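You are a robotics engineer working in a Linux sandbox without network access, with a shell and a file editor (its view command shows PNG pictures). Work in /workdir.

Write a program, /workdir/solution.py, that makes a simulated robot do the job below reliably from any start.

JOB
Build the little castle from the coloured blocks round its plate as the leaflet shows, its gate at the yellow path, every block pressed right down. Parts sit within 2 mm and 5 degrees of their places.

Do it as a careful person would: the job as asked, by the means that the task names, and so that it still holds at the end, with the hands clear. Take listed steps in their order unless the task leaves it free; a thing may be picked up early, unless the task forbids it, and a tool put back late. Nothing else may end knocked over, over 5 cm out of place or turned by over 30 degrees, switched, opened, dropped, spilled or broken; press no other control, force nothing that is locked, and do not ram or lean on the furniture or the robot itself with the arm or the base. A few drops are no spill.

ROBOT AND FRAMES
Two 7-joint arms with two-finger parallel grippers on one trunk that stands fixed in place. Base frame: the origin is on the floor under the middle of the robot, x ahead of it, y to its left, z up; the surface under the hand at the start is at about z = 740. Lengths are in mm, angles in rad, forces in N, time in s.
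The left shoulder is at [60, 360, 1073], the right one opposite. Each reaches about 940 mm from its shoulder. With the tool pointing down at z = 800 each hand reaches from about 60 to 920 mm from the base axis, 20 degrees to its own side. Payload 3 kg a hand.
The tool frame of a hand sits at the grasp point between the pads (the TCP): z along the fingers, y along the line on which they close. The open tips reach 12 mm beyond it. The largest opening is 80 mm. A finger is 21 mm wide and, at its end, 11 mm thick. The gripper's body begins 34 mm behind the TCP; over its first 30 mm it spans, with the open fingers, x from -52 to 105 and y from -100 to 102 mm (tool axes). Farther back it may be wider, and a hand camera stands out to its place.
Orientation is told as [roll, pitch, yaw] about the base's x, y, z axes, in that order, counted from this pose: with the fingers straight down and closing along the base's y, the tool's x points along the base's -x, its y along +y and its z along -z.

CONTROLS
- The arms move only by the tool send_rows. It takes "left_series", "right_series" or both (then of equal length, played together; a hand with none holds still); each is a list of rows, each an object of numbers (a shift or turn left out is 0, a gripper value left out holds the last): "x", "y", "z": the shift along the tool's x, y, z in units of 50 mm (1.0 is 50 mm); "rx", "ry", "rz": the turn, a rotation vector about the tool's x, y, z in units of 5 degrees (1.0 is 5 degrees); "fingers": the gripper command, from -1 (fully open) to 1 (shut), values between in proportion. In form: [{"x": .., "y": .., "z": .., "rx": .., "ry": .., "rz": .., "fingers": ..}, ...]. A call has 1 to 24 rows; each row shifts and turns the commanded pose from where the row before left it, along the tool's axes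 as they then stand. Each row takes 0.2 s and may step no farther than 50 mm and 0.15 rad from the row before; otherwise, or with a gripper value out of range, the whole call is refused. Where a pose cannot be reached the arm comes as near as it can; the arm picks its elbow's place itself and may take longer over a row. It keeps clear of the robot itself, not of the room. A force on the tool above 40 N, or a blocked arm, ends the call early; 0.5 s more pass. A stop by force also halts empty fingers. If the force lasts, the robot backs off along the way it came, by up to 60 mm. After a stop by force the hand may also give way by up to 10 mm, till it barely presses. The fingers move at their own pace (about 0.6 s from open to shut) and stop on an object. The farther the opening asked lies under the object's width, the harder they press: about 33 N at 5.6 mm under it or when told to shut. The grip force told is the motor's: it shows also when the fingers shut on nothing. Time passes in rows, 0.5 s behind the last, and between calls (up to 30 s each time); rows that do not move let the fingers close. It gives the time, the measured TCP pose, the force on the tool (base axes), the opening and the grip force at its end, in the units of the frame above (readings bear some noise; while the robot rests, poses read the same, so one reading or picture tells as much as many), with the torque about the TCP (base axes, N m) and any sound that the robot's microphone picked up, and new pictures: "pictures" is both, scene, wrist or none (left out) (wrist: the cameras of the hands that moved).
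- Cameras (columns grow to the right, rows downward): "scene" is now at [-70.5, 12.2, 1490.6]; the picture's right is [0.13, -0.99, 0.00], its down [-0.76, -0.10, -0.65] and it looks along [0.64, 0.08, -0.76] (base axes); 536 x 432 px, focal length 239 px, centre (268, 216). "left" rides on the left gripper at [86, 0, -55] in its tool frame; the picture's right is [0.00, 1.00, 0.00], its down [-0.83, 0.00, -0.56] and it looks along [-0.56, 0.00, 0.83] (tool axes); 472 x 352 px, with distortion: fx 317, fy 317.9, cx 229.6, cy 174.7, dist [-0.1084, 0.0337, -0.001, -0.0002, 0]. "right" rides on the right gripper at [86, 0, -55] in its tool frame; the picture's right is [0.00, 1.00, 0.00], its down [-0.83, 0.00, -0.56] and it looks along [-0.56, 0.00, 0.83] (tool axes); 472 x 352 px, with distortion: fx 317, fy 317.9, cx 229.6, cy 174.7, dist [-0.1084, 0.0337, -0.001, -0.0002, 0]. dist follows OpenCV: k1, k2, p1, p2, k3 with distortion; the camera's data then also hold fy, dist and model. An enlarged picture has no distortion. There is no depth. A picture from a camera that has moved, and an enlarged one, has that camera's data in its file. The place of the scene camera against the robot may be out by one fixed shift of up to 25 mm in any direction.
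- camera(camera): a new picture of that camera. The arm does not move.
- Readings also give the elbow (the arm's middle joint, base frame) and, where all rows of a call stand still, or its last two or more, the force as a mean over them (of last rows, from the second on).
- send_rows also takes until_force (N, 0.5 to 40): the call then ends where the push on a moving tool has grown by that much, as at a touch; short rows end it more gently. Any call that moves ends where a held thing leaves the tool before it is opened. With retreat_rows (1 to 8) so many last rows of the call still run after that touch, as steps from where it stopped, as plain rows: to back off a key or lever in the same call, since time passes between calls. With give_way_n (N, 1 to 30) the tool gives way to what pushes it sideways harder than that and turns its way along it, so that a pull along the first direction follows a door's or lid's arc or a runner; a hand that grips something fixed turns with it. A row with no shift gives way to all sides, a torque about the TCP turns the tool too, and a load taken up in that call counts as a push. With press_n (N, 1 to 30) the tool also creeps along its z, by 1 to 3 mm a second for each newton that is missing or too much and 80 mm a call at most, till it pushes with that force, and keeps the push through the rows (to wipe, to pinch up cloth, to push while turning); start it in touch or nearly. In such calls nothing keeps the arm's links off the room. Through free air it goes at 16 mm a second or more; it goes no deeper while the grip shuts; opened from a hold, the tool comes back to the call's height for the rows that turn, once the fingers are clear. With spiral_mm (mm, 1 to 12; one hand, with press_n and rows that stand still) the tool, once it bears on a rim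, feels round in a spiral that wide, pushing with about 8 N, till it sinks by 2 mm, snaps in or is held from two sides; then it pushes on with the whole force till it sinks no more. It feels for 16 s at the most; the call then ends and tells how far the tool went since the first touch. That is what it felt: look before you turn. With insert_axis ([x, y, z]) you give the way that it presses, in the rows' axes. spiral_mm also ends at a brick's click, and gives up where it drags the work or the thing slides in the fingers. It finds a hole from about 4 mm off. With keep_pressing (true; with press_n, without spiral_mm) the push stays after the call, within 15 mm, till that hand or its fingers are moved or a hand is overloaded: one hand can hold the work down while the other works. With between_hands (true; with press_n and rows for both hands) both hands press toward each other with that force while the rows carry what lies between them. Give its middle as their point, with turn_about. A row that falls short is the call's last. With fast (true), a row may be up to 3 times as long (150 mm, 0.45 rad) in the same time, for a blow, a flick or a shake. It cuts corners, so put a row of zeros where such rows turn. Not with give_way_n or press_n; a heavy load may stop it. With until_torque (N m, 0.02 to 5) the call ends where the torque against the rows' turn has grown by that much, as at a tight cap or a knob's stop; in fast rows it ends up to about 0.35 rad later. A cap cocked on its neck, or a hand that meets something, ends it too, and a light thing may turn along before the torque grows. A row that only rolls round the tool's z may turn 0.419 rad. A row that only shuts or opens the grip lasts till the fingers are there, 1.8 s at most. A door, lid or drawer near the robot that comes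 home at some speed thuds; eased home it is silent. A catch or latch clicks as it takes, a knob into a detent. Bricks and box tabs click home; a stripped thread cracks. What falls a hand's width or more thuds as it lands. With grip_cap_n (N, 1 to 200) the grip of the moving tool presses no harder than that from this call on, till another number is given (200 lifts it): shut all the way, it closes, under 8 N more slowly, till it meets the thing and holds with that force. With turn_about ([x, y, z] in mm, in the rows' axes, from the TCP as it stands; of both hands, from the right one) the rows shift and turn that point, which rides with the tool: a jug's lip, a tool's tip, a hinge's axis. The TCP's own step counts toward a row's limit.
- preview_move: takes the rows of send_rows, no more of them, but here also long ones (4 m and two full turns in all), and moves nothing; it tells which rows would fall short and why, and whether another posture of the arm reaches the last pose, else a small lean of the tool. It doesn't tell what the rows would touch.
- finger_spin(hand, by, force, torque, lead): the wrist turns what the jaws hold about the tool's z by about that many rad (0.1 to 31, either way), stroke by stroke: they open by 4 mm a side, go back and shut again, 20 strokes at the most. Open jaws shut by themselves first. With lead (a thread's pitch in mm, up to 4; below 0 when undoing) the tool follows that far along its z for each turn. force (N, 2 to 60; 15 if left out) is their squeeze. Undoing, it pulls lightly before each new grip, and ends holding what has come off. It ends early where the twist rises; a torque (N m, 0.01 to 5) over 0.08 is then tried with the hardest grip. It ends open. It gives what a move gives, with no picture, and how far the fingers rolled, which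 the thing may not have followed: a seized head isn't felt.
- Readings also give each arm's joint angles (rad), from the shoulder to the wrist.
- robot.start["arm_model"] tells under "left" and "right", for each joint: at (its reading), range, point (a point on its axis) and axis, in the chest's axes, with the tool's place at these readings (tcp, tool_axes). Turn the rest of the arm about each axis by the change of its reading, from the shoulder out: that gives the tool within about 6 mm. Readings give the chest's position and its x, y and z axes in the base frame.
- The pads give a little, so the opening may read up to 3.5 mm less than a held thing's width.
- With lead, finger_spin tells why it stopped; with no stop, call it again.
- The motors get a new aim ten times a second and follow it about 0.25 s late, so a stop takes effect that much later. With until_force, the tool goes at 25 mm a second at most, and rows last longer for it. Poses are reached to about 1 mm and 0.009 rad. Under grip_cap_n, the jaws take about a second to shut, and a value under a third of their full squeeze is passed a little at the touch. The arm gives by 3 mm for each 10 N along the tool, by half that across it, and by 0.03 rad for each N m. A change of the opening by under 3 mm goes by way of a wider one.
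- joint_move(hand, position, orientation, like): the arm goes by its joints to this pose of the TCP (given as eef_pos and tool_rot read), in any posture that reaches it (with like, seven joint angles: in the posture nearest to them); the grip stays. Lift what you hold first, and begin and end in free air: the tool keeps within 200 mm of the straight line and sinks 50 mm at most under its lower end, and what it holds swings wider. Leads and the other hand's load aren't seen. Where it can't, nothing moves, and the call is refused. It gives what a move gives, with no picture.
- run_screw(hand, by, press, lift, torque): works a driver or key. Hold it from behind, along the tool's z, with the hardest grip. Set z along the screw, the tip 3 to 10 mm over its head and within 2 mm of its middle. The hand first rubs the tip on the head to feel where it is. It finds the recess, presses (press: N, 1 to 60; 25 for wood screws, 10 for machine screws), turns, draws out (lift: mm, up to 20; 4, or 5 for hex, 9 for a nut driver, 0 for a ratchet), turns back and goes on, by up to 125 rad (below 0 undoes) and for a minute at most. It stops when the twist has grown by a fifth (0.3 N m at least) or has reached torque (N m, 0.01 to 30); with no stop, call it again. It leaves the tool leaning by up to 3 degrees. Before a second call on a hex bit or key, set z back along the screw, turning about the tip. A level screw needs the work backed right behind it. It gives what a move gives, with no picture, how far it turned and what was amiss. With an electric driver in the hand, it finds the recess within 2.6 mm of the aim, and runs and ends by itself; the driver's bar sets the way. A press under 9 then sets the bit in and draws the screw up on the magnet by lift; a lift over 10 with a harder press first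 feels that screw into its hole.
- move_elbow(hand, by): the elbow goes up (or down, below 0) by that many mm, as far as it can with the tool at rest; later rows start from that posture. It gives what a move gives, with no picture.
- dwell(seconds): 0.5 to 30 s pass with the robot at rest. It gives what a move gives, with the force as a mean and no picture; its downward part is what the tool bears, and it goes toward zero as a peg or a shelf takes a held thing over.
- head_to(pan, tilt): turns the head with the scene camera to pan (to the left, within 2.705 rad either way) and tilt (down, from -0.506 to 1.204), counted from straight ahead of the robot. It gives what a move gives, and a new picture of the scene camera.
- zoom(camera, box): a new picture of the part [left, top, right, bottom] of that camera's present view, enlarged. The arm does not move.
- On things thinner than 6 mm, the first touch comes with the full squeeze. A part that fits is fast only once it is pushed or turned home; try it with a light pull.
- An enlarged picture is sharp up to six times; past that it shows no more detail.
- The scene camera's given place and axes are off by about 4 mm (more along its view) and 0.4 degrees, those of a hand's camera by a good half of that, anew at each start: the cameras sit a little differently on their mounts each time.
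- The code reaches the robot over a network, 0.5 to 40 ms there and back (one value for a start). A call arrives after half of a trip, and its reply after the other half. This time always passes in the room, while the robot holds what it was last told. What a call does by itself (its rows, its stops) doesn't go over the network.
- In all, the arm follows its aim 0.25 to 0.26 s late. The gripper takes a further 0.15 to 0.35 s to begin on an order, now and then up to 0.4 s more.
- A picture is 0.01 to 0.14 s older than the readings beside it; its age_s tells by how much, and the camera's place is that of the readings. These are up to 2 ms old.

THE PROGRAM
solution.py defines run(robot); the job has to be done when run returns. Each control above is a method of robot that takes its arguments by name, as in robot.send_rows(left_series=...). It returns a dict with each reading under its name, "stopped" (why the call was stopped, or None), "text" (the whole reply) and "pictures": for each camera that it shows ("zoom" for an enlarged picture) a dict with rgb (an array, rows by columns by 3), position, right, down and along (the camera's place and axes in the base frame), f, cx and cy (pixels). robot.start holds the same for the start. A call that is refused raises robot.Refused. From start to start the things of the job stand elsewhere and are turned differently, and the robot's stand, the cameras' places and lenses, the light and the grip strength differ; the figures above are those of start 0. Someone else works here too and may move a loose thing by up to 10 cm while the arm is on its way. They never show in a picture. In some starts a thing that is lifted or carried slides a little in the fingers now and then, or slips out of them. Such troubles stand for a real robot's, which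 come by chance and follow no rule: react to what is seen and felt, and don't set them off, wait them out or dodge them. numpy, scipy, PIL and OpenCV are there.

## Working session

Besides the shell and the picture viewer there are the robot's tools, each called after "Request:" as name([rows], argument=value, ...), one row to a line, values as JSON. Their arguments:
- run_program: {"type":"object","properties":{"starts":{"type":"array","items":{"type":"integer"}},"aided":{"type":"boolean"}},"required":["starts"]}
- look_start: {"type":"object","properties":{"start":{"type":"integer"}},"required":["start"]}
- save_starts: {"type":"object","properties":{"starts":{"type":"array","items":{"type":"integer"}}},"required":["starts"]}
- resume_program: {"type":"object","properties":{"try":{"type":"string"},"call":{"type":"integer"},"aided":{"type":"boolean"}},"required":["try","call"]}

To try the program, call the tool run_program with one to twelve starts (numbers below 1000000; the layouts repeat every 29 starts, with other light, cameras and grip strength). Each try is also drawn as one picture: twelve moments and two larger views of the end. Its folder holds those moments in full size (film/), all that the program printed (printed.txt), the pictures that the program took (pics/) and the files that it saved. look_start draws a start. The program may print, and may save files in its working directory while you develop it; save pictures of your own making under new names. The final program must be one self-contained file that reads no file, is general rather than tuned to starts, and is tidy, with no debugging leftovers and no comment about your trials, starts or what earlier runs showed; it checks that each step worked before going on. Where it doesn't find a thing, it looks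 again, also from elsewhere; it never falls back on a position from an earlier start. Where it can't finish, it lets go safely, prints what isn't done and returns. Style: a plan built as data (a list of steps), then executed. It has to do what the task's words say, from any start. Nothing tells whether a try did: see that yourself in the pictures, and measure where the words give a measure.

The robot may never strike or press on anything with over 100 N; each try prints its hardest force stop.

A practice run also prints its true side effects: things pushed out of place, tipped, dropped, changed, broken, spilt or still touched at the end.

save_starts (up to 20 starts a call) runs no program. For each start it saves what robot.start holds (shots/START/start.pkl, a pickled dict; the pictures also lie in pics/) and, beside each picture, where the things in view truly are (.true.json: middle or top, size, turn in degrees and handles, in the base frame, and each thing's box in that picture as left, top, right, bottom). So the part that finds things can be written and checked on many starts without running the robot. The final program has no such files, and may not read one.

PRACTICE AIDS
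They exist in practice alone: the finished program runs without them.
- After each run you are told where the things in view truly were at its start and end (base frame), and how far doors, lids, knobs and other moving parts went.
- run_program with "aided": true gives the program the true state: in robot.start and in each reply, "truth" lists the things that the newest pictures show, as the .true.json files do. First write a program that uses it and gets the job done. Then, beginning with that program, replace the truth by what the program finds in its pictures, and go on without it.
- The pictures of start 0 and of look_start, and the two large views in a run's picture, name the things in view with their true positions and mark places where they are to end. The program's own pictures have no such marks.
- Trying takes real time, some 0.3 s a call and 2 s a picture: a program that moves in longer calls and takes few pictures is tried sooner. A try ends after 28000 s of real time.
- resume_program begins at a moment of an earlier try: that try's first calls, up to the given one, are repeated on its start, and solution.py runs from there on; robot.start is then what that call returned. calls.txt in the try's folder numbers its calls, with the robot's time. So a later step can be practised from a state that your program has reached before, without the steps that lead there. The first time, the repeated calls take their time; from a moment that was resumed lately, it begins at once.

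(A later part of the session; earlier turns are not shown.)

```bash
cd /workdir; cat src/a_head.py src/b_vision.py
```

```text
"""Build the block castle that the leaflet shows.

The hand cameras are calibrated on the plate, the loose blocks are found by fitting their
outlines, and each is then fetched, measured in the hand, pressed home and checked.
Lengths are in mm, angles in rad, forces in N. Poses are 4 x 4 matrices in the base frame.
"""
import itertools
from collections import Counter, namedtuple
from functools import lru_cache

import cv2
import numpy as np
from scipy import ndimage
from scipy.spatial.transform import Rotation

# What a pixel shows.
WOOD, GREY, RED, GREEN, BLUE, YELLOW, UNSEEN = range(7)
COLOURS = {RED: "red", GREEN: "green", BLUE: "blue", YELLOW: "yellow"}
BACKGROUND = (WOOD, GREY)
BLEACHED_RIM = 3.5  # so much of a block's edge may lose its colour in glare or grazing light

# Seen from the path, columns 0..7 run left to right and rows 0..3 front to back.
# A slot names the first stud that its block covers and the way that the block runs from there.
Slot = namedtuple("Slot", "step colour studs column row course runs")
PLAN = [
    Slot(2, BLUE, 3, 0, 1, 0, "back"),
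    Slot(2, BLUE, 3, 7, 1, 0, "back"),
    Slot(3, RED, 3, 0, 0, 0, "across"),
    Slot(3, RED, 3, 5, 0, 0, "across"),
    Slot(4, GREEN, 1, 0, 3, 1, "back"),
    Slot(4, GREEN, 1, 7, 3, 1, "back"),
    Slot(4, YELLOW, 2, 0, 0, 1, "back"),
    Slot(4, YELLOW, 2, 7, 0, 1, "back"),
    Slot(5, GREEN, 2, 1, 0, 1, "across"),
    Slot(5, GREEN, 2, 5, 0, 1, "across"),
    Slot(6, RED, 4, 2, 0, 2, "across"),
    Slot(7, BLUE, 2, 0, 0, 2, "across"),
    Slot(7, BLUE, 2, 6, 0, 2, "across"),
    Slot(8, YELLOW, 1, 0, 0, 3, "across"),
    Slot(8, YELLOW, 2, 3, 0, 3, "across"),
    Slot(8, YELLOW, 1, 7, 0, 3, "across"),
    Slot(9, RED, 1, 0, 0, 4, "across"),
]

# A block's frame lies in the middle of its underside: x along it, z toward the studs.
PITCH = 33.0
WIDTH = 32.1
COURSE = 40.0
HEIGHT = 58.0
STUD_HALF = 13.85

# The plate's frame lies in the middle of its top face: x away from the path, y to the left.
TABLE_Z = 740.0
PLATE_HALF = (93.3, 147.3)
PLATE_THICK = 9.0
FIRST_ROW = -37.2
PATH_HALF, PATH_DEPTH = 31.1, 38.0

# The leaflet's frame lies in the middle of its lower edge: x toward its back.
LEAFLET_HALF, LEAFLET_LENGTH, LEAFLET_LEAN = 212.0, 300.0, 0.52

PAD_CENTRE = 3.5    # along the tool's z
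FINGER_REACH = 12.0
GRIP_HEIGHT = 36.0  # of the TCP in a block: the fingertips clear the studs of the course below
HOVER = 75.0        # above a grasp or a seat, where the hand looks before it goes down
DRAG = 90.0         # how far a block that can't be grasped is slid
MARGIN = 70.0       # from the table's edge to where a block may be put
PRESS_FORCE, FIRM_FORCE = 16.0, 30.0
DOWN = np.array([0.0, 0.0, -1.0])
MOVES, MISHAPS = 30, 10  # allowed for one slot


class Mishap(Exception):
    """A step did not go as planned."""


def kind(thing):
    return thing.colour, thing.studs


# ---------------------------------------------------------------- geometry

def turn(vector):
    return cv2.Rodrigues(np.asarray(vector, float))[0]


def turn_vector(rotation):
    sine = (rotation - rotation.T)[[2, 0, 1], [1, 2, 0]] / 2
    length = np.linalg.norm(sine)
    angle = np.arctan2(length, (np.trace(rotation) - 1) / 2)
    return sine * angle / length if length > 1e-9 else cv2.Rodrigues(rotation)[0][:, 0]


def cross(a, b):
    return np.array([a[1] * b[2] - a[2] * b[1], a[2] * b[0] - a[0] * b[2], a[0] * b[1] - a[1] * b[0]])


def unit(vector):
    return vector / (np.sqrt(vector @ vector) + 1e-12)


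def frame(position=(0, 0, 0), rotation=np.eye(3)):
    pose = np.eye(4)
    pose[:3, :3], pose[:3, 3] = rotation, position
    return pose


def spin(vector):
    return frame(rotation=turn(vector))


def level(x, y, z, yaw):
    return frame((x, y, z), turn((0, 0, yaw)))


def lifted(pose, height):
    return frame((0, 0, height)) @ pose


def lean_of(tool):
    return np.arccos(np.clip(-tool[2, 2], -1, 1))


def way_in(tool):
    """The steepest way down that keeps the pads in their planes."""
    return unit(DOWN + tool[2, 1] * tool[:3, 1])


def backed(tool, distance):
    return frame(-distance * way_in(tool)) @ tool


def inverse(pose):
    return frame(-pose[:3, :3].T @ pose[:3, 3], pose[:3, :3].T)


def transform(pose, points):
    return np.asarray(points, float) @ pose[:3, :3].T + pose[:3, 3]


def heading(pose):
    return np.arctan2(pose[1, 0], pose[0, 0])


def wrap(angle):
    return (angle + np.pi) % (2 * np.pi) - np.pi


def apart(first, second):
    """The distance and the angle between two poses."""
    step = inverse(first) @ second
    return np.linalg.norm(step[:3, 3]), np.linalg.norm(turn_vector(step[:3, :3]))


def pointing_down(roll, pitch, yaw):
    return turn((0, 0, yaw)) @ turn((0, pitch, 0)) @ turn((roll, 0, 0)) @ np.diag([-1.0, 1.0, -1.0])


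def corners(low, high):
    return np.array(list(itertools.product(*zip(low, high))), float)


# A shape is a list of convex parts, each given by its vertices.

def rounded_rectangle(half_x, half_y, radius, z):
    return np.array([(sx * (half_x - radius + radius * np.cos(a)), sy * (half_y - radius + radius * np.sin(a)), z)
                     for sx in (1, -1) for sy in (1, -1) for a in np.linspace(0, np.pi / 2, 3)])


def stud_part(x, y, base):
    angles = np.linspace(0, 2 * np.pi, 24, endpoint=False)
    ring = np.c_[np.cos(angles), np.sin(angles)]
    ring /= (np.abs(ring) ** 2.7).sum(1, keepdims=True) ** (1 / 2.7)
    profile = [(STUD_HALF, 0.0)] + [(STUD_HALF - 7 * (1 - np.cos(a)), 12.3 + 7 * np.sin(a))
                                    for a in np.linspace(0, np.pi / 2, 5)]
    return np.vstack([np.c_[ring * half + (x, y), np.full(len(ring), base + z)] for half, z in profile])


def half_length(studs):
    return (PITCH * (studs - 1) + WIDTH) / 2


def stud_places(studs):
    return PITCH * (np.arange(studs) - (studs - 1) / 2)


@lru_cache(None)
def block_shape(studs):
    body = np.vstack([rounded_rectangle(half_length(studs) - inset, WIDTH / 2 - inset, 2, z)
                      for inset, z in ((0, 0), (0, COURSE - 2), (2, COURSE))])
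    return [body] + [stud_part(x, 0, COURSE) for x in stud_places(studs)]


def surface(low, high, spacing):
    """Points on the faces of a box."""
    axes = [np.linspace(a, b, int(np.ceil((b - a) / spacing)) + 1) for a, b in zip(low, high)]
    points = np.array(list(itertools.product(*axes)))
    return points[((points == low) | (points == high)).any(1)]


@lru_cache(None)
def block_points(studs):
    return surface((-half_length(studs), -WIDTH / 2, 0), (half_length(studs), WIDTH / 2, HEIGHT), 20)


PLATE_SHAPE = [np.vstack([rounded_rectangle(*PLATE_HALF, 3, z) for z in (-0.5, 0.5 - PLATE_THICK)])] + [
    stud_part(FIRST_ROW + PITCH * row, y, 0) for row in range(4) for y in stud_places(8)]
PATH_SHAPE = [corners((-PLATE_HALF[0], -PATH_HALF, 0), (PATH_DEPTH - PLATE_HALF[0], PATH_HALF, 0.1))]
LEAFLET_SHAPE = [transform(spin((0, LEAFLET_LEAN, 0)), corners((0, -LEAFLET_HALF, 0), (2, LEAFLET_HALF, LEAFLET_LENGTH)))]


class Boxes:
    """Solid boxes, each given as (pose, low corner, high corner)."""

    def __init__(self, boxes):
        self.into = np.array([inverse(pose @ frame(np.add(low, high) / 2)) for pose, low, high in boxes])
        self.half = np.array([np.subtract(high, low) / 2 for _, low, high in boxes])[:, None]

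    def local(self, points):
        return points @ self.into[:, :3, :3].transpose(0, 2, 1) + self.into[:, None, :3, 3]

    def distances(self, points):
        """From each box to each point; below zero inside."""
        beyond = np.abs(self.local(points)) - self.half
        return np.sqrt((np.maximum(beyond, 0) ** 2).sum(2)) + np.minimum(beyond.max(2), 0)

    def distance(self, points):
        return self.distances(points).min(0)

    def gaps(self, spheres):
        """From each box to the nearest of the spheres (x, y, z, radius)."""
        return (self.distances(spheres[:, :3]) - spheres[:, 3]).min(1)

    def hide(self, points, eye):
        """Which of the points a box hides from the eye."""
        start = self.local(eye[None])
        way = self.local(points) - start + 1e-9
        first, second = (-self.half - start) / way, (self.half - start) / way
        enters, leaves = np.minimum(first, second).max(2), np.maximum(first, second).min(2)
        return ((enters < leaves) & (enters < 0.99) & (leaves > 0)).any(0)


class Block:
    """A block of one row of studs, at a pose."""

    def __init__(self, colour, studs, pose):
        self.colour, self.studs, self.pose = colour, studs, pose
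        self.shape = block_shape(studs)
        self.examined = False  # from close by and from all sides

    def at(self, pose):
        return Block(self.colour, self.studs, pose)

    def centre(self):
        return transform(self.pose, (0, 0, HEIGHT / 2))

    def standing(self):
        """Whether it stands upright on the table."""
        return self.pose[2, 2] > 0.999 and abs(self.pose[2, 3] - TABLE_Z) < 1

    def remoteness(self):
        """How often it has to be taken up and tilted before its studs are on top."""
        up = self.pose[2, :3]
        if np.abs(up).argmax() == 2:
            return 0 if up[2] > 0 else 2
        return 2 if np.abs(up).argmax() == 1 and self.studs > 2 else 1

    def points(self):
        return transform(self.pose, block_points(self.studs))

    def crown(self):
        """The shape of whatever is uppermost. Only that keeps its colour: the sides may mirror the table."""
        up = np.sign(self.pose[2, :3]) * np.eye(3)[np.abs(self.pose[2, :3]).argmax()]
        top = (self.shape[0] @ up).max() - 1
        return [part + np.maximum(top - part @ up, 0)[:, None] * up for part in self.shape]

    def boxes(self):
        half, reach = half_length(self.studs), stud_places(self.studs)[-1] + STUD_HALF
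        return [(self.pose, (-half, -WIDTH / 2, 0), (half, WIDTH / 2, COURSE)),
                (self.pose, (-reach, -STUD_HALF, COURSE), (reach, STUD_HALF, HEIGHT))]



def boxes_of(blocks):
    return [box for block in blocks for box in block.boxes()]


def without(things, thing):
    return [other for other in things if other is not thing]

# ---------------------------------------------------------------- pictures

def classify(chroma):
    """Label pixels by their colour ratios, which light and shade hardly change."""
    redness, yellowness = chroma[..., 0], chroma[..., 1]
    labels = np.full(redness.shape, WOOD, np.uint8)
    labels[redness + yellowness < 0.45] = GREY
    labels[yellowness - 2 * redness > 0.6] = YELLOW
    labels[redness < np.where(labels == YELLOW, -0.1, -0.24)] = GREEN
    labels[yellowness < -0.12] = BLUE
    labels[redness > np.clip(1.6 * yellowness, 0.45, 0.72)] = RED
    return labels


def sample(image, pixels, interpolation=cv2.INTER_NEAREST, outside=UNSEEN):
    pixels = pixels.astype(np.float32)
    return cv2.remap(image, pixels[..., 0], pixels[..., 1], interpolation, borderValue=outside)


def grown(mask, radius):
    return cv2.distanceTransform((~mask).astype(np.uint8), cv2.DIST_L2, 3) <= radius


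class Picture:
    """An undistorted, labelled picture. A hand's picture is placed by the tool and the arm's mount."""

    def __init__(self, data, arm=None):
        self.focal = np.array([data["f"], data.get("fy", data["f"])])
        self.middle = np.array([data["cx"], data["cy"]]) - 0.5
        rgb = data["rgb"]
        if data.get("dist") is not None:
            matrix = np.vstack([np.c_[np.diag(self.focal), self.middle], (0, 0, 1)])
            rgb = cv2.undistort(rgb, matrix, np.array(data["dist"], float))
        self.rgb = rgb.astype(np.float32)
        self.logs = np.log(cv2.GaussianBlur(self.rgb, (0, 0), 0.7) + 4)
        self.chroma = -np.diff(self.logs, axis=2)
        self.labels = classify(self.chroma)
        if arm is None:
            self.camera = frame(data["position"], np.c_[data["right"], data["down"], data["along"]])
        else:
            self.tool = arm.tool
            self.camera = arm.tool @ arm.mount
            fingers = grown(self.silhouette(finger_shape(arm.gap + 3), arm.tool), 14)
            self.labels[fingers & np.isin(self.labels, BACKGROUND)] = UNSEEN

    def pixels(self, points):
        """Where points given in the camera's frame show."""
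        return points[..., :2] / np.maximum(points[..., 2:], 5.0) * self.focal + self.middle

    def project(self, points):
        return self.pixels(transform(inverse(self.camera), points))

    def scale(self, point):
        """Pixels per mm at a point."""
        return self.focal[0] / max(transform(inverse(self.camera), point)[2], 30.0)

    def shows(self, point, margin=0.0):
        pixel, border = self.project(point), margin * self.scale(point)
        return bool(np.all(pixel > border) and np.all(pixel < np.array(self.labels.shape[::-1]) - border))

    def fill(self, parts):
        mask = np.zeros(self.labels.shape, np.uint8)
        for pixels in parts:
            hull = cv2.convexHull(np.clip(pixels * 16, -3e5, 3e5).round().astype(np.int32))
            cv2.fillConvexPoly(mask, hull, 1, shift=4)
        return mask

    def silhouette(self, shape, pose):
        return self.fill([self.project(transform(pose, part)) for part in shape]) > 0

    def outline(self, shape, relative):
        """Points on the outline of a shape posed in the camera's frame, with their pixels and normals."""
        parts = [self.pixels(transform(relative, part)) for part in shape]
        points, normals = [], []
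        for part, pixels in zip(shape, parts):
            first = cv2.convexHull(pixels.astype(np.float32), returnPoints=False)[:, 0]
            second = np.roll(first, -1)
            sides = pixels[second] - pixels[first]
            lengths = np.hypot(*sides.T) + 1e-9
            ends = np.cumsum(lengths)
            marks = np.arange(1.0, ends[-1], max(3.0, ends[-1] / 400))
            side = np.searchsorted(ends, marks)
            back = ((ends[side] - marks) / lengths[side])[:, None]
            points.append(part[first[side]] * back + part[second[side]] * (1 - back))
            normals.append(sides[side, ::-1] * (1, -1) / lengths[side, None])
        points, normals = np.vstack(points), np.vstack(normals)
        pixels = self.pixels(transform(relative, points))
        if len(points):
            free = sample(self.fill(parts), (pixels + 2.5 * normals)[None])[0] == 0
            points, pixels, normals = points[free], pixels[free], normals[free]
        return points, pixels, normals

    def edges(self, pixels, normals, inside, outside, reach, rim):
        """How far along each normal the nearest change from inside to outside lies; nan for none.

        The labels may end up to rim short of it, where glare or grazing light bleach a block.
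        With no labels given for outside, any clear step in colour counts.
        """
        def profile(image, offsets, interpolation=cv2.INTER_LINEAR):
            return sample(image, pixels[:, None] + normals[:, None] * offsets[..., None], interpolation)
< truncated lines 391-524 >
... scale)
        ring = grown(inside, 1 + 6 * scale) & ~grown(inside, 1 + 1.5 * scale)
        own += (inside & coloured).sum() / scale ** 2
        spilt += (ring & coloured).sum() / scale ** 2
        around += ring.sum() / scale ** 2
    return Match(own, own / (own + empty + 1), spilt / (around + 1), own - pale - empty)


class Map:
    """A grid of cells on a level plane."""

    def __init__(self, low, high, cell):
        self.low, self.cell = np.array(low, float), cell
        self.x, self.y = np.meshgrid(np.arange(low[0], high[0], cell), np.arange(low[1], high[1], cell), indexing="ij")

    def points(self, z):
        return np.stack([self.x, self.y, np.full(self.x.shape, z)], -1)

    def labels(self, picture, z):
        return sample(picture.labels, picture.project(self.points(z)))

    def search(self, layers, patterns, radius, yaws, window=np.s_[:, :]):
        """The (x, y, yaw) at which the patterns, functions of local x and y, suit their layers best."""
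        ticks = np.arange(-(radius // self.cell), radius // self.cell + 1) * self.cell
        x, y = np.meshgrid(ticks, ticks, indexing="ij")
        best = (-np.inf,)
        for yaw in yaws:
            local = np.cos(yaw) * x + np.sin(yaw) * y, np.cos(yaw) * y - np.sin(yaw) * x
            score = sum(cv2.filter2D(layer[window].astype(np.float32), -1, pattern(*local).astype(np.float32),
                                     borderType=cv2.BORDER_CONSTANT) for layer, pattern in zip(layers, patterns))
            cell = np.unravel_index(score.argmax(), score.shape)
            best = max(best, (score[cell], self.x[window][cell], self.y[window][cell], yaw))
        return best[1:]


def rectangle(x, y, low, high, half_y):
    return (x >= low) & (x <= high) & (np.abs(y) <= half_y)


def spot_plate(picture, low, high):
    """Roughly where the grey plate with its yellow path lies."""
    grid = Map(low, high, 4.0)
    labels = grid.labels(picture, TABLE_Z + PLATE_THICK)
    half_x, half_y = PLATE_HALF

    def plate(x, y):
        return 2.0 * rectangle(x, y, -half_x, half_x, half_y) - rectangle(x, y, -half_x - 30, half_x + 30, half_y + 30)

    def path(x, y):
        return 4.0 * rectangle(x, y, -half_x, PATH_DEPTH - half_x, PATH_HALF)

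    grey = (labels == GREY) - 1.0 * (labels == WOOD)
    x, y, yaw = grid.search([grey, (labels == YELLOW) - 0.5 * (labels == GREY)], [plate, path], 220,
                            np.radians(np.arange(-180, 180, 4)))
    pose = level(x, y, TABLE_Z + PLATE_THICK, yaw)
    found = (picture.labels[picture.silhouette(PLATE_SHAPE, pose)] == GREY).sum()
    return pose if found > 0.5 * 4 * half_x * half_y * picture.scale(pose[:3, 3]) ** 2 * -picture.camera[2, 2] else None


def calibrate(albums, plate):
    """The plate's pose and the cameras' mounts that together explain each hand's pictures of the plate."""
    def plate_of(values):
        return level(*(plate[:3, 3] + values[:3]), heading(plate) + values[3])

    def mount_of(values, hand):
        shift, angles = values[4:].reshape(-1, 2, 3)[hand]
        return NOMINAL_MOUNT @ frame(shift, turn(angles))

    sights = []
    for hand, album in enumerate(albums):
        for picture in album:
            def relative(values, tool=picture.tool, hand=hand):
                return inverse(tool @ mount_of(values, hand)) @ plate_of(values)
            sights += [Sight(picture, PLATE_SHAPE, relative, [GREY], [WOOD]),
                       Sight(picture, PATH_SHAPE, relative, [YELLOW, WOOD], [GREY])]
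    spreads = [10, 10, 0.1, 0.1] + ([1] * 3 + [0.003] * 3) * len(albums)
    values, agreeing = fit(np.zeros(len(spreads)), spreads, sights, (14, 9, 5, 3, 2, 2))
    if agreeing < 60 * len(sights) or min(map(len, albums)) < 2:
        raise Mishap("the plate's outline is not clear in the hands' pictures")
    return plate_of(values), [mount_of(values, hand) for hand in range(len(albums))]


def find_leaflet(pictures, plate):
    """The pose of the leaflet, from its pale lower edge behind the plate."""
    grid = Map(plate[:2, 3] + (PLATE_HALF[0], -600), plate[:2, 3] + (650, 600), 4.0)
    views = [grid.labels(picture, TABLE_Z + 2) for picture in pictures]
    pale, wood = (sum(1.0 * (labels == label) for labels in views) for label in BACKGROUND[::-1])
    layer = (pale - 2 * wood) / (pale + 2 * wood + 0.5)

    def edge(x, y):
        return 2.0 * rectangle(x, y, 0, 30, LEAFLET_HALF) - rectangle(x, y, -30, 30, LEAFLET_HALF + 30)

    x, y, yaw = grid.search([layer], [edge], 250, heading(plate) + np.radians(np.arange(-40, 41, 2)))
    pose = level(x, y, TABLE_Z + 2, yaw)
    pose_of = sliding(pose, pose[:3, 3])
    sights = [Sight(picture, LEAFLET_SHAPE, lambda values, view=inverse(picture.camera): view @ pose_of(values),
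                    [GREY], [WOOD]) for picture in pictures if picture.shows(pose[:3, 3], -100)]
    values, agreeing = fit(np.zeros(3), (10, 10, 0.1), sights, (10, 6, 3))
    return pose_of(values) if agreeing > 60 else None


def find_table(pictures, grid):
    """The outline of as much of the table's top as the pictures show: the widest stretch of one wood."""
    points = grid.points(TABLE_Z)
    wood = np.array([grid.labels(picture, TABLE_Z) == WOOD for picture in pictures])
    redness = np.array([sample(picture.chroma, picture.project(points))[..., 0] for picture in pictures])
    alike = wood & (np.abs(redness - np.median(redness[wood])) < 0.14)
    parts = ndimage.label(ndimage.binary_opening(2 * alike.sum(0) > wood.sum(0), np.ones((7, 7))))[0]
    largest = 1 + np.bincount(parts.ravel(), minlength=2)[1:].argmax()
    return cv2.convexHull(points[parts == largest][:, :2].astype(np.float32))


def resting(studs):
    """The ways in which a block can rest on the table: upright, on either end, on either side, upside down."""
    middle, quarter = frame((0, 0, -COURSE / 2)), np.pi / 2
    return [frame((0, 0, TABLE_Z))] + [
        frame((0, 0, TABLE_Z + height), turn(way * quarter * np.array(axis))) @ middle
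        for height, axis in ((half_length(studs), (0, 1, 0)), (WIDTH / 2, (1, 0, 0))) for way in (1, -1)
    ] + [frame((0, 0, TABLE_Z + HEIGHT), turn((np.pi, 0, 0)))]


def best_views(pictures, point):
    def slant(picture):
        ray = point - picture.camera[:3, 3]
        return np.linalg.norm(ray) ** 2 / -ray[2]
    return sorted((picture for picture in pictures if picture.shows(point)), key=slant)[:4]


def settle(block, pictures, reaches, others):
    """The block, slid on the table to where its outline suits the pictures."""
    return fit_block(block, sliding(block.pose, block.centre()), (8, 8, 0.3), pictures, reaches, others)[0]


def identify(grid, patch, window, colour, pictures, others):
    """The upright block that best explains a patch of footprint, if any does."""
    views = best_views(pictures, grid.points(TABLE_Z + 25)[patch].mean(0))
    trials = []
    for studs in sorted({slot.studs for slot in PLAN if slot.colour == colour}):
        def footprint(x, y, half=half_length(studs)):
            return rectangle(x, y, -half, half, WIDTH / 2)

        x, y, yaw = grid.search([2.0 * patch - 1], [footprint], 72, np.radians(np.arange(0, 180, 7.5)), window)
        for offset in np.radians((0, 30, 60) if studs == 1 else (0,)):
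            block = settle(Block(colour, studs, level(x, y, TABLE_Z, yaw + offset)), views, (8, 6, 4, 3, 2), others)
            trials.append((match(block, views, others), block))
    agreement, block = max(trials, key=lambda trial: trial[0].gain)
    return block if agreement.fill > 0.8 and agreement.spill < 0.5 and agreement.seen > 600 else None


def find_blocks(pictures, grid, fixed, built):
    """The blocks that stand on the table, found where all views agree that a column is filled with one colour."""
    votes = np.zeros((UNSEEN + 1, *grid.x.shape))
    for picture in pictures:
        castle = np.zeros(picture.labels.shape, bool)
        for block in built:
            castle |= picture.silhouette(block.shape, block.pose)
        bleached = grown(np.isin(picture.labels, list(COLOURS)), 3) & (picture.labels <= GREY)
        labels = np.where(grown(castle, 2) | bleached, UNSEEN, picture.labels).astype(np.uint8)
        for height in (30, 34, 38):
            votes += sample(labels, picture.project(grid.points(TABLE_Z + height))) == np.arange(UNSEEN + 1)[:, None, None]
    free = fixed.distance(grid.points(TABLE_Z + 5).reshape(-1, 3)).reshape(grid.x.shape) > 0
    leading = votes[RED:UNSEEN].argmax(0) + RED
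    blocks = []
    for colour in COLOURS:
        filled = free & (leading == colour) & (votes[colour] >= 2) & (votes[colour] > 3 * (votes[WOOD] + votes[GREY]))
        while True:
            filled = cv2.morphologyEx(filled.astype(np.uint8), cv2.MORPH_OPEN, np.ones((3, 3), np.uint8))
            count, parts, stats, _ = cv2.connectedComponentsWithStats(filled, connectivity=4)
            if count < 2 or stats[1:, cv2.CC_STAT_AREA].max() * grid.cell ** 2 < 350:
                break
            largest = 1 + stats[1:, cv2.CC_STAT_AREA].argmax()
            left, top, width, height = stats[largest, :4]
            window = np.s_[max(top - 25, 0):top + height + 25, max(left - 25, 0):left + width + 25]
            patch = parts == largest
            block = identify(grid, patch, window, colour, pictures, blocks + built)
            if block is not None:
                covered = Boxes(block.boxes()).distance(grid.points(TABLE_Z + 27)[patch]) < 7
                if covered.any():
                    blocks.append(block)
                    patch[patch] = covered
            filled[patch] = 0
    return blocks


def unexplained(picture, known, margin=3):
    """A picture's labels without what the known things, each a (shape, pose, colours), account for."""
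    hidden = grown(np.isin(picture.labels, list(COLOURS)), 2) & (picture.labels <= GREY)
    for shape, pose, colours in known:
        hidden |= grown(picture.silhouette(shape, pose), margin) & np.isin(picture.labels, [*colours, *BACKGROUND])
    return np.where(hidden, UNSEEN, picture.labels).astype(np.uint8)


def evidence(grid, heights, colour, pictures, known):
    """For each cell at each height, the votes for an unknown thing of that colour, less those against it."""
    worth = np.zeros(UNSEEN + 1, np.float32)
    worth[colour], worth[list(BACKGROUND)] = 1, -2
    votes = np.zeros((*grid.x.shape, len(heights)), np.float32)
    for picture in pictures:
        image = worth[unexplained(picture, known)]
        for layer, height in enumerate(heights):
            votes[..., layer] += sample(image, picture.project(grid.points(height)), outside=0)
    return votes


def spot_stray(grid, colour, pictures, known):
    """Roughly where an unknown thing of this colour lies, at whatever height; None if nowhere."""
    heights = np.arange(TABLE_Z + 4, TABLE_Z + 260, grid.cell)
    votes = evidence(grid, heights, colour, pictures, known)
    votes = ndimage.uniform_filter(votes, int(12 // grid.cell) * 2 + 1, mode="constant", cval=-1)
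    best = np.unravel_index(votes.argmax(), votes.shape)
    if votes[best] < 0.8:
        return None
    parts = ndimage.label(votes > 0.6 * votes[best])[0]
    cells = np.argwhere(parts == parts[best]).mean(0)
    return np.r_[grid.low, heights[0]] + grid.cell * cells


def rough_poses(studs, point, colour, pictures, known, fixed):
    """Poses, all different, in which a block lies best within what the pictures show near a point."""
    grid = Map(point[:2] - 130, point[:2] + 130, 4.0)
    heights = point[2] + np.arange(-130, 130, grid.cell)
    votes = evidence(grid, heights, colour, pictures, known)
    for layer, height in enumerate(heights):
        votes[..., layer][fixed.distance(grid.points(height).reshape(-1, 3)).reshape(grid.x.shape) < 0] = -len(pictures)
    votes = ndimage.uniform_filter(votes, 2)
    half = half_length(studs) - 3
    body = np.vstack([surface((-half, -13, 3), (half, 13, COURSE - 3), 13)]
                     + [surface((x - 6, -6, HEIGHT - 6), (x + 6, 6, HEIGHT - 6), 12) for x in stud_places(studs)])
    body = body - (0, 0, HEIGHT / 2)
    rotations = Rotation.random(4000, random_state=0).as_matrix()
    cells = np.round(body @ rotations.transpose(0, 2, 1) / grid.cell + 32.5).astype(int)
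    shifts = np.array(list(itertools.product(range(-6, 7, 2), repeat=3)))
    strides = np.array([votes.shape[1] * votes.shape[2], votes.shape[2], 1])
    indices = cells @ strides
    scores = np.array([votes.ravel()[indices + shift].mean(1) for shift in shifts @ strides])
    chosen = []
    for index in np.argsort(-scores.max(0)):
        if all(np.abs(np.diag(rotations[index].T @ other[:3, :3])).min() < 0.93 for other in chosen):
            chosen.append(frame(point + grid.cell * shifts[scores[:, index].argmax()], rotations[index]))
            if len(chosen) == 6:
                break
    return [pose @ spin((flip, 0, 0)) @ frame((0, 0, -HEIGHT / 2)) for pose in chosen for flip in (0, np.pi)]


def floating(pose, pivot):
    """Poses reached by any shift and any turn about pivot."""
    return lambda values: frame(pivot + values[:3], turn(values[3:])) @ frame(-pivot) @ pose


def fit_stray(colour, sizes, point, pictures, known, fixed, others):
    """The block, lying anyhow, that best explains the pictures of a point; None if none does."""
    screen = Boxes(boxes_of(others)) if others else None
    outside = [label for label in (*BACKGROUND, *COLOURS) if label != colour]
    maps = [unexplained(picture, known) for picture in pictures]

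    def refined(block, reaches):
        pose_of = floating(block.pose, block.centre())
        sights = [Sight(picture, block.shape, lambda values, view=inverse(picture.camera): view @ pose_of(values),
                        [colour], outside, 0, screen) for picture in pictures]
        return block.at(pose_of(fit(np.zeros(6), (5, 5, 5, 0.15, 0.15, 0.15), sights, reaches)[0]))

    def gain(block):
        total = 0.0
        for picture, labels in zip(pictures, maps):
            inside = labels[picture.silhouette(block.shape, block.pose)]
            total += ((inside == colour).sum() - (inside <= GREY).sum()) / picture.scale(point) ** 2
        return total

    trials = [refined(Block(colour, studs, pose), (9, 7, 5, 3))
              for studs in sizes for pose in rough_poses(studs, point, colour, pictures, known, fixed)]
    block = max((refined(block, (4, 3, 2, 2)) for block in sorted(trials, key=gain)[-4:]), key=gain)
    for rest in resting(block.studs):
        if rest[2, :3] @ block.pose[2, :3] > 0.99 and abs(block.at(rest).centre()[2] - block.centre()[2]) < 3.5:
            pose = level(0, 0, 0, heading(block.pose @ inverse(rest))) @ rest
            block = block.at(frame((block.centre() - block.at(pose).centre()) * (1, 1, 0)) @ pose)
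            block = settle(block, pictures, (3, 2), others)
    agreement = match(block, pictures, others)
    block.examined = True
    return block if agreement.fill > 0.8 and agreement.seen > 600 else None
```

```bash
cd /workdir; sed -n 95,240p src/b_vision.py
```

```text
        """How far along each normal the nearest change from inside to outside lies; nan for none.

        The labels may end up to rim short of it, where glare or grazing light bleach a block.
        With no labels given for outside, any clear step in colour counts.
        """
        def profile(image, offsets, interpolation=cv2.INTER_LINEAR):
            return sample(image, pixels[:, None] + normals[:, None] * offsets[..., None], interpolation)

        def jumps_in(image, offsets):
            values = profile(image, offsets)
            return np.linalg.norm(values[:, 6:] - values[:, :-6], axis=2)

        steps = np.arange(-reach - rim - 3, reach + 3.1, 0.5)
        labels = profile(self.labels, steps, cv2.INTER_NEAREST)
        within = np.isin(labels, inside)
        windows = np.lib.stride_tricks.sliding_window_view
        if outside is None:
            jumps = windows(jumps_in(self.logs, steps), 6, 1)
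            changes = (jumps.argmax(2) == 2) & (jumps[..., 2] > 0.2) & within[:, :-11] & (labels[:, 11:] != UNSEEN)
        else:
            beyond = np.isin(labels, outside)
            changes = windows(within, 12, 1)[..., :6].all(2) & ~within[:, 6:-5] & windows(beyond, 12, 1)[..., 9:].all(2)
        places = steps[5:-6] + 0.25
        offsets = places[np.where(changes, np.abs(places), np.inf).argmin(1)]
        if rim:
            steps = np.arange(-3, rim + 2, 0.5)
            jumps = jumps_in(self.chroma, offsets[:, None] + steps)
            clear = jumps >= np.maximum(0.45 * jumps.max(1, keepdims=True), 0.1)
            clear[:, 1:] &= jumps[:, 1:] >= jumps[:, :-1]
            offsets = offsets + np.where(clear, steps[3:-3], 0).max(1)
        for _ in range(2):
            colours = profile(self.rgb, offsets[:, None] + np.arange(-2.5, 2.6, 0.5))
            colours = colours - colours[:, -1:]
            contrast = (colours[:, 0] ** 2).sum(1)
            share = np.clip((colours * colours[:, :1]).sum(2) / (contrast[:, None] + 1), 0, 1)
            offsets = offsets + share.sum(1) / 2 - 2.75
        return np.where(changes.any(1) & (contrast > 100) & (np.abs(offsets) < reach + 1), offsets, np.nan)


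# A shape seen in a picture: relative(values) is its pose in the camera's frame, inside and outside are
# the labels at its outline, and screen holds what may hide it. A block's colour ends somewhere between
# two outlines: leeway is 1 for the inner one and -1 for the outer one.
Sight = namedtuple("Sight", "picture shape relative inside outside leeway screen", defaults=(0, None))


def find_outline(sight, values, reach):
    """The outline points of a sight that meet an edge within reach (mm), their normals and those edges."""
    picture, relative = sight.picture, sight.relative(values)
    points, pixels, normals = picture.outline(sight.shape, relative)
    if len(points) and sight.screen is not None:
        shown = ~sight.screen.hide(transform(picture.camera @ relative, points), picture.camera[:3, 3])
        points, pixels, normals = points[shown], pixels[shown], normals[shown]
    if not len(points):
        return points, normals, pixels, 1.0
    scale = picture.focal[0] / max(relative[2, 3], 30.0)
    span = max(3.0, reach * scale)
    offsets = picture.edges(pixels, normals, sight.inside, sight.outside, span, abs(sight.leeway) * BLEACHED_RIM * scale)
    met = offsets * sight.leeway < 1 + scale
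    return points[met], normals[met], pixels[met] + normals[met] * offsets[met, None], span


def fit(start, spreads, sights, reaches):
    """Adjust the values until the outlines lie on the pictures' edges.

    Gives the values and the number of outline points that agree with them.
    """
    start = np.array(start, float)
    values, stiffness, agreeing = start.copy(), 1 / np.array(spreads, float) ** 2, 0
    for reach in reaches:
        outlines = [find_outline(sight, values, reach) for sight in sights]

        def misfit(trial):
            return np.concatenate([np.zeros(0)] + [
                ((sight.picture.pixels(transform(sight.relative(trial), points)) - edges) * normals).sum(1)
                for sight, (points, normals, edges, _) in zip(sights, outlines)])

        errors = misfit(values)
        if len(errors) < 10:
            return values, 0
        tolerance = np.concatenate([np.full(len(points), span / 4) for points, _, _, span in outlines])
        slopes = np.stack([(misfit(values + 1e-4 * axis) - errors) / 1e-4 for axis in np.eye(len(values))], 1)
        step = np.zeros(len(values))
        for _ in range(8):
            weights = 1 / (1 + ((errors + slopes @ step) / tolerance) ** 2)
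            step = -np.linalg.solve(slopes.T @ (slopes * weights[:, None]) + np.diag(stiffness),
                                    slopes.T @ (weights * errors) + stiffness * (values - start))
        values = values + step
        agreeing = int((np.abs(errors + slopes @ step) < 2 * tolerance).sum())
    return values, agreeing


def fit_block(block, pose_of, spreads, pictures, reaches, others=()):
    """The block in that pose_of(values) which suits the pictures best, and how many outline points agree."""
    outside = [label for label in (*BACKGROUND, *COLOURS) if label != block.colour]
    screen = Boxes(boxes_of(others)) if others else None
    sights = [Sight(picture, shape, lambda values, view=inverse(picture.camera): view @ pose_of(values),
                    [block.colour], outside, leeway, screen)
              for picture in pictures for shape, leeway in ((block.shape, -1), (block.crown(), 1))]
    values, agreeing = fit(np.zeros(len(spreads)), spreads, sights, reaches)
    return block.at(pose_of(values)), agreeing


def fit_held(load, picture):
    """How a held block (posed in the tool's frame) sits between the pads, where it can only slide and swing."""
    def pose_of(values):
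        return frame(values[:3], turn((0, values[3], 0))) @ load.pose

    view = inverse(picture.camera) @ picture.tool
    sight = Sight(picture, load.shape, lambda values: view @ pose_of(values), [load.colour, WOOD], None)
    fits = [fit((along, 0, down, swing), (1, 0.3, 1, 0.02), [sight], (3, 2, 1, 1))
            for along, down, swing in itertools.product((0, -5, 5), (0, 5, 10), (0, -0.12, 0.12))]
    values, agreeing = max(fits, key=lambda found: found[1] * (1.25 if found is fits[0] else 1))
    pose = pose_of(values * (1, 0, 1, 1))
    return load.at(pose) if agreeing > 40 and match(load.at(picture.tool @ pose), [picture]).fill > 0.9 else None


def sliding(pose, pivot):
    """Poses reached by shifting along x and y and turning about the upright through pivot."""
    return lambda values: level(*(pivot + (values[0], values[1], 0)), values[2]) @ frame(-pivot) @ pose


Match = namedtuple("Match", "seen fill spill gain")


def match(block, pictures, others=()):
    """How well a block explains the pictures.

    seen: the area of its colour in its silhouettes; fill: the share of that against plain background
    on its crown; spill: the share of its surroundings with its colour that no other block accounts for.
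    """
    own = pale = empty = spilt = around = 0.0
    for picture in pictures:
        scale = picture.scale(block.centre())
        inside = picture.silhouette(block.shape, block.pose)
        coloured = picture.labels == block.colour
        lacking = picture.silhouette(block.crown(), block.pose) & (picture.labels <= GREY)
        pale += lacking.sum() / scale ** 2
        empty += (lacking & ~grown(coloured, 1 + BLEACHED_RIM * scale)).sum() / scale ** 2
        for other in others:
            if other.colour == block.colour and np.linalg.norm(other.centre() - block.centre()) < 250:
                coloured &= ~grown(picture.silhouette(other.shape, other.pose), 1 + scale)
        ring = grown(inside, 1 + 6 * scale) & ~grown(inside, 1 + 1.5 * scale)
        own += (inside & coloured).sum() / scale ** 2
        spilt += (ring & coloured).sum() / scale ** 2
        around += ring.sum() / scale ** 2
    return Match(own, own / (own + empty + 1), spilt / (around + 1), own - pale - empty)
```

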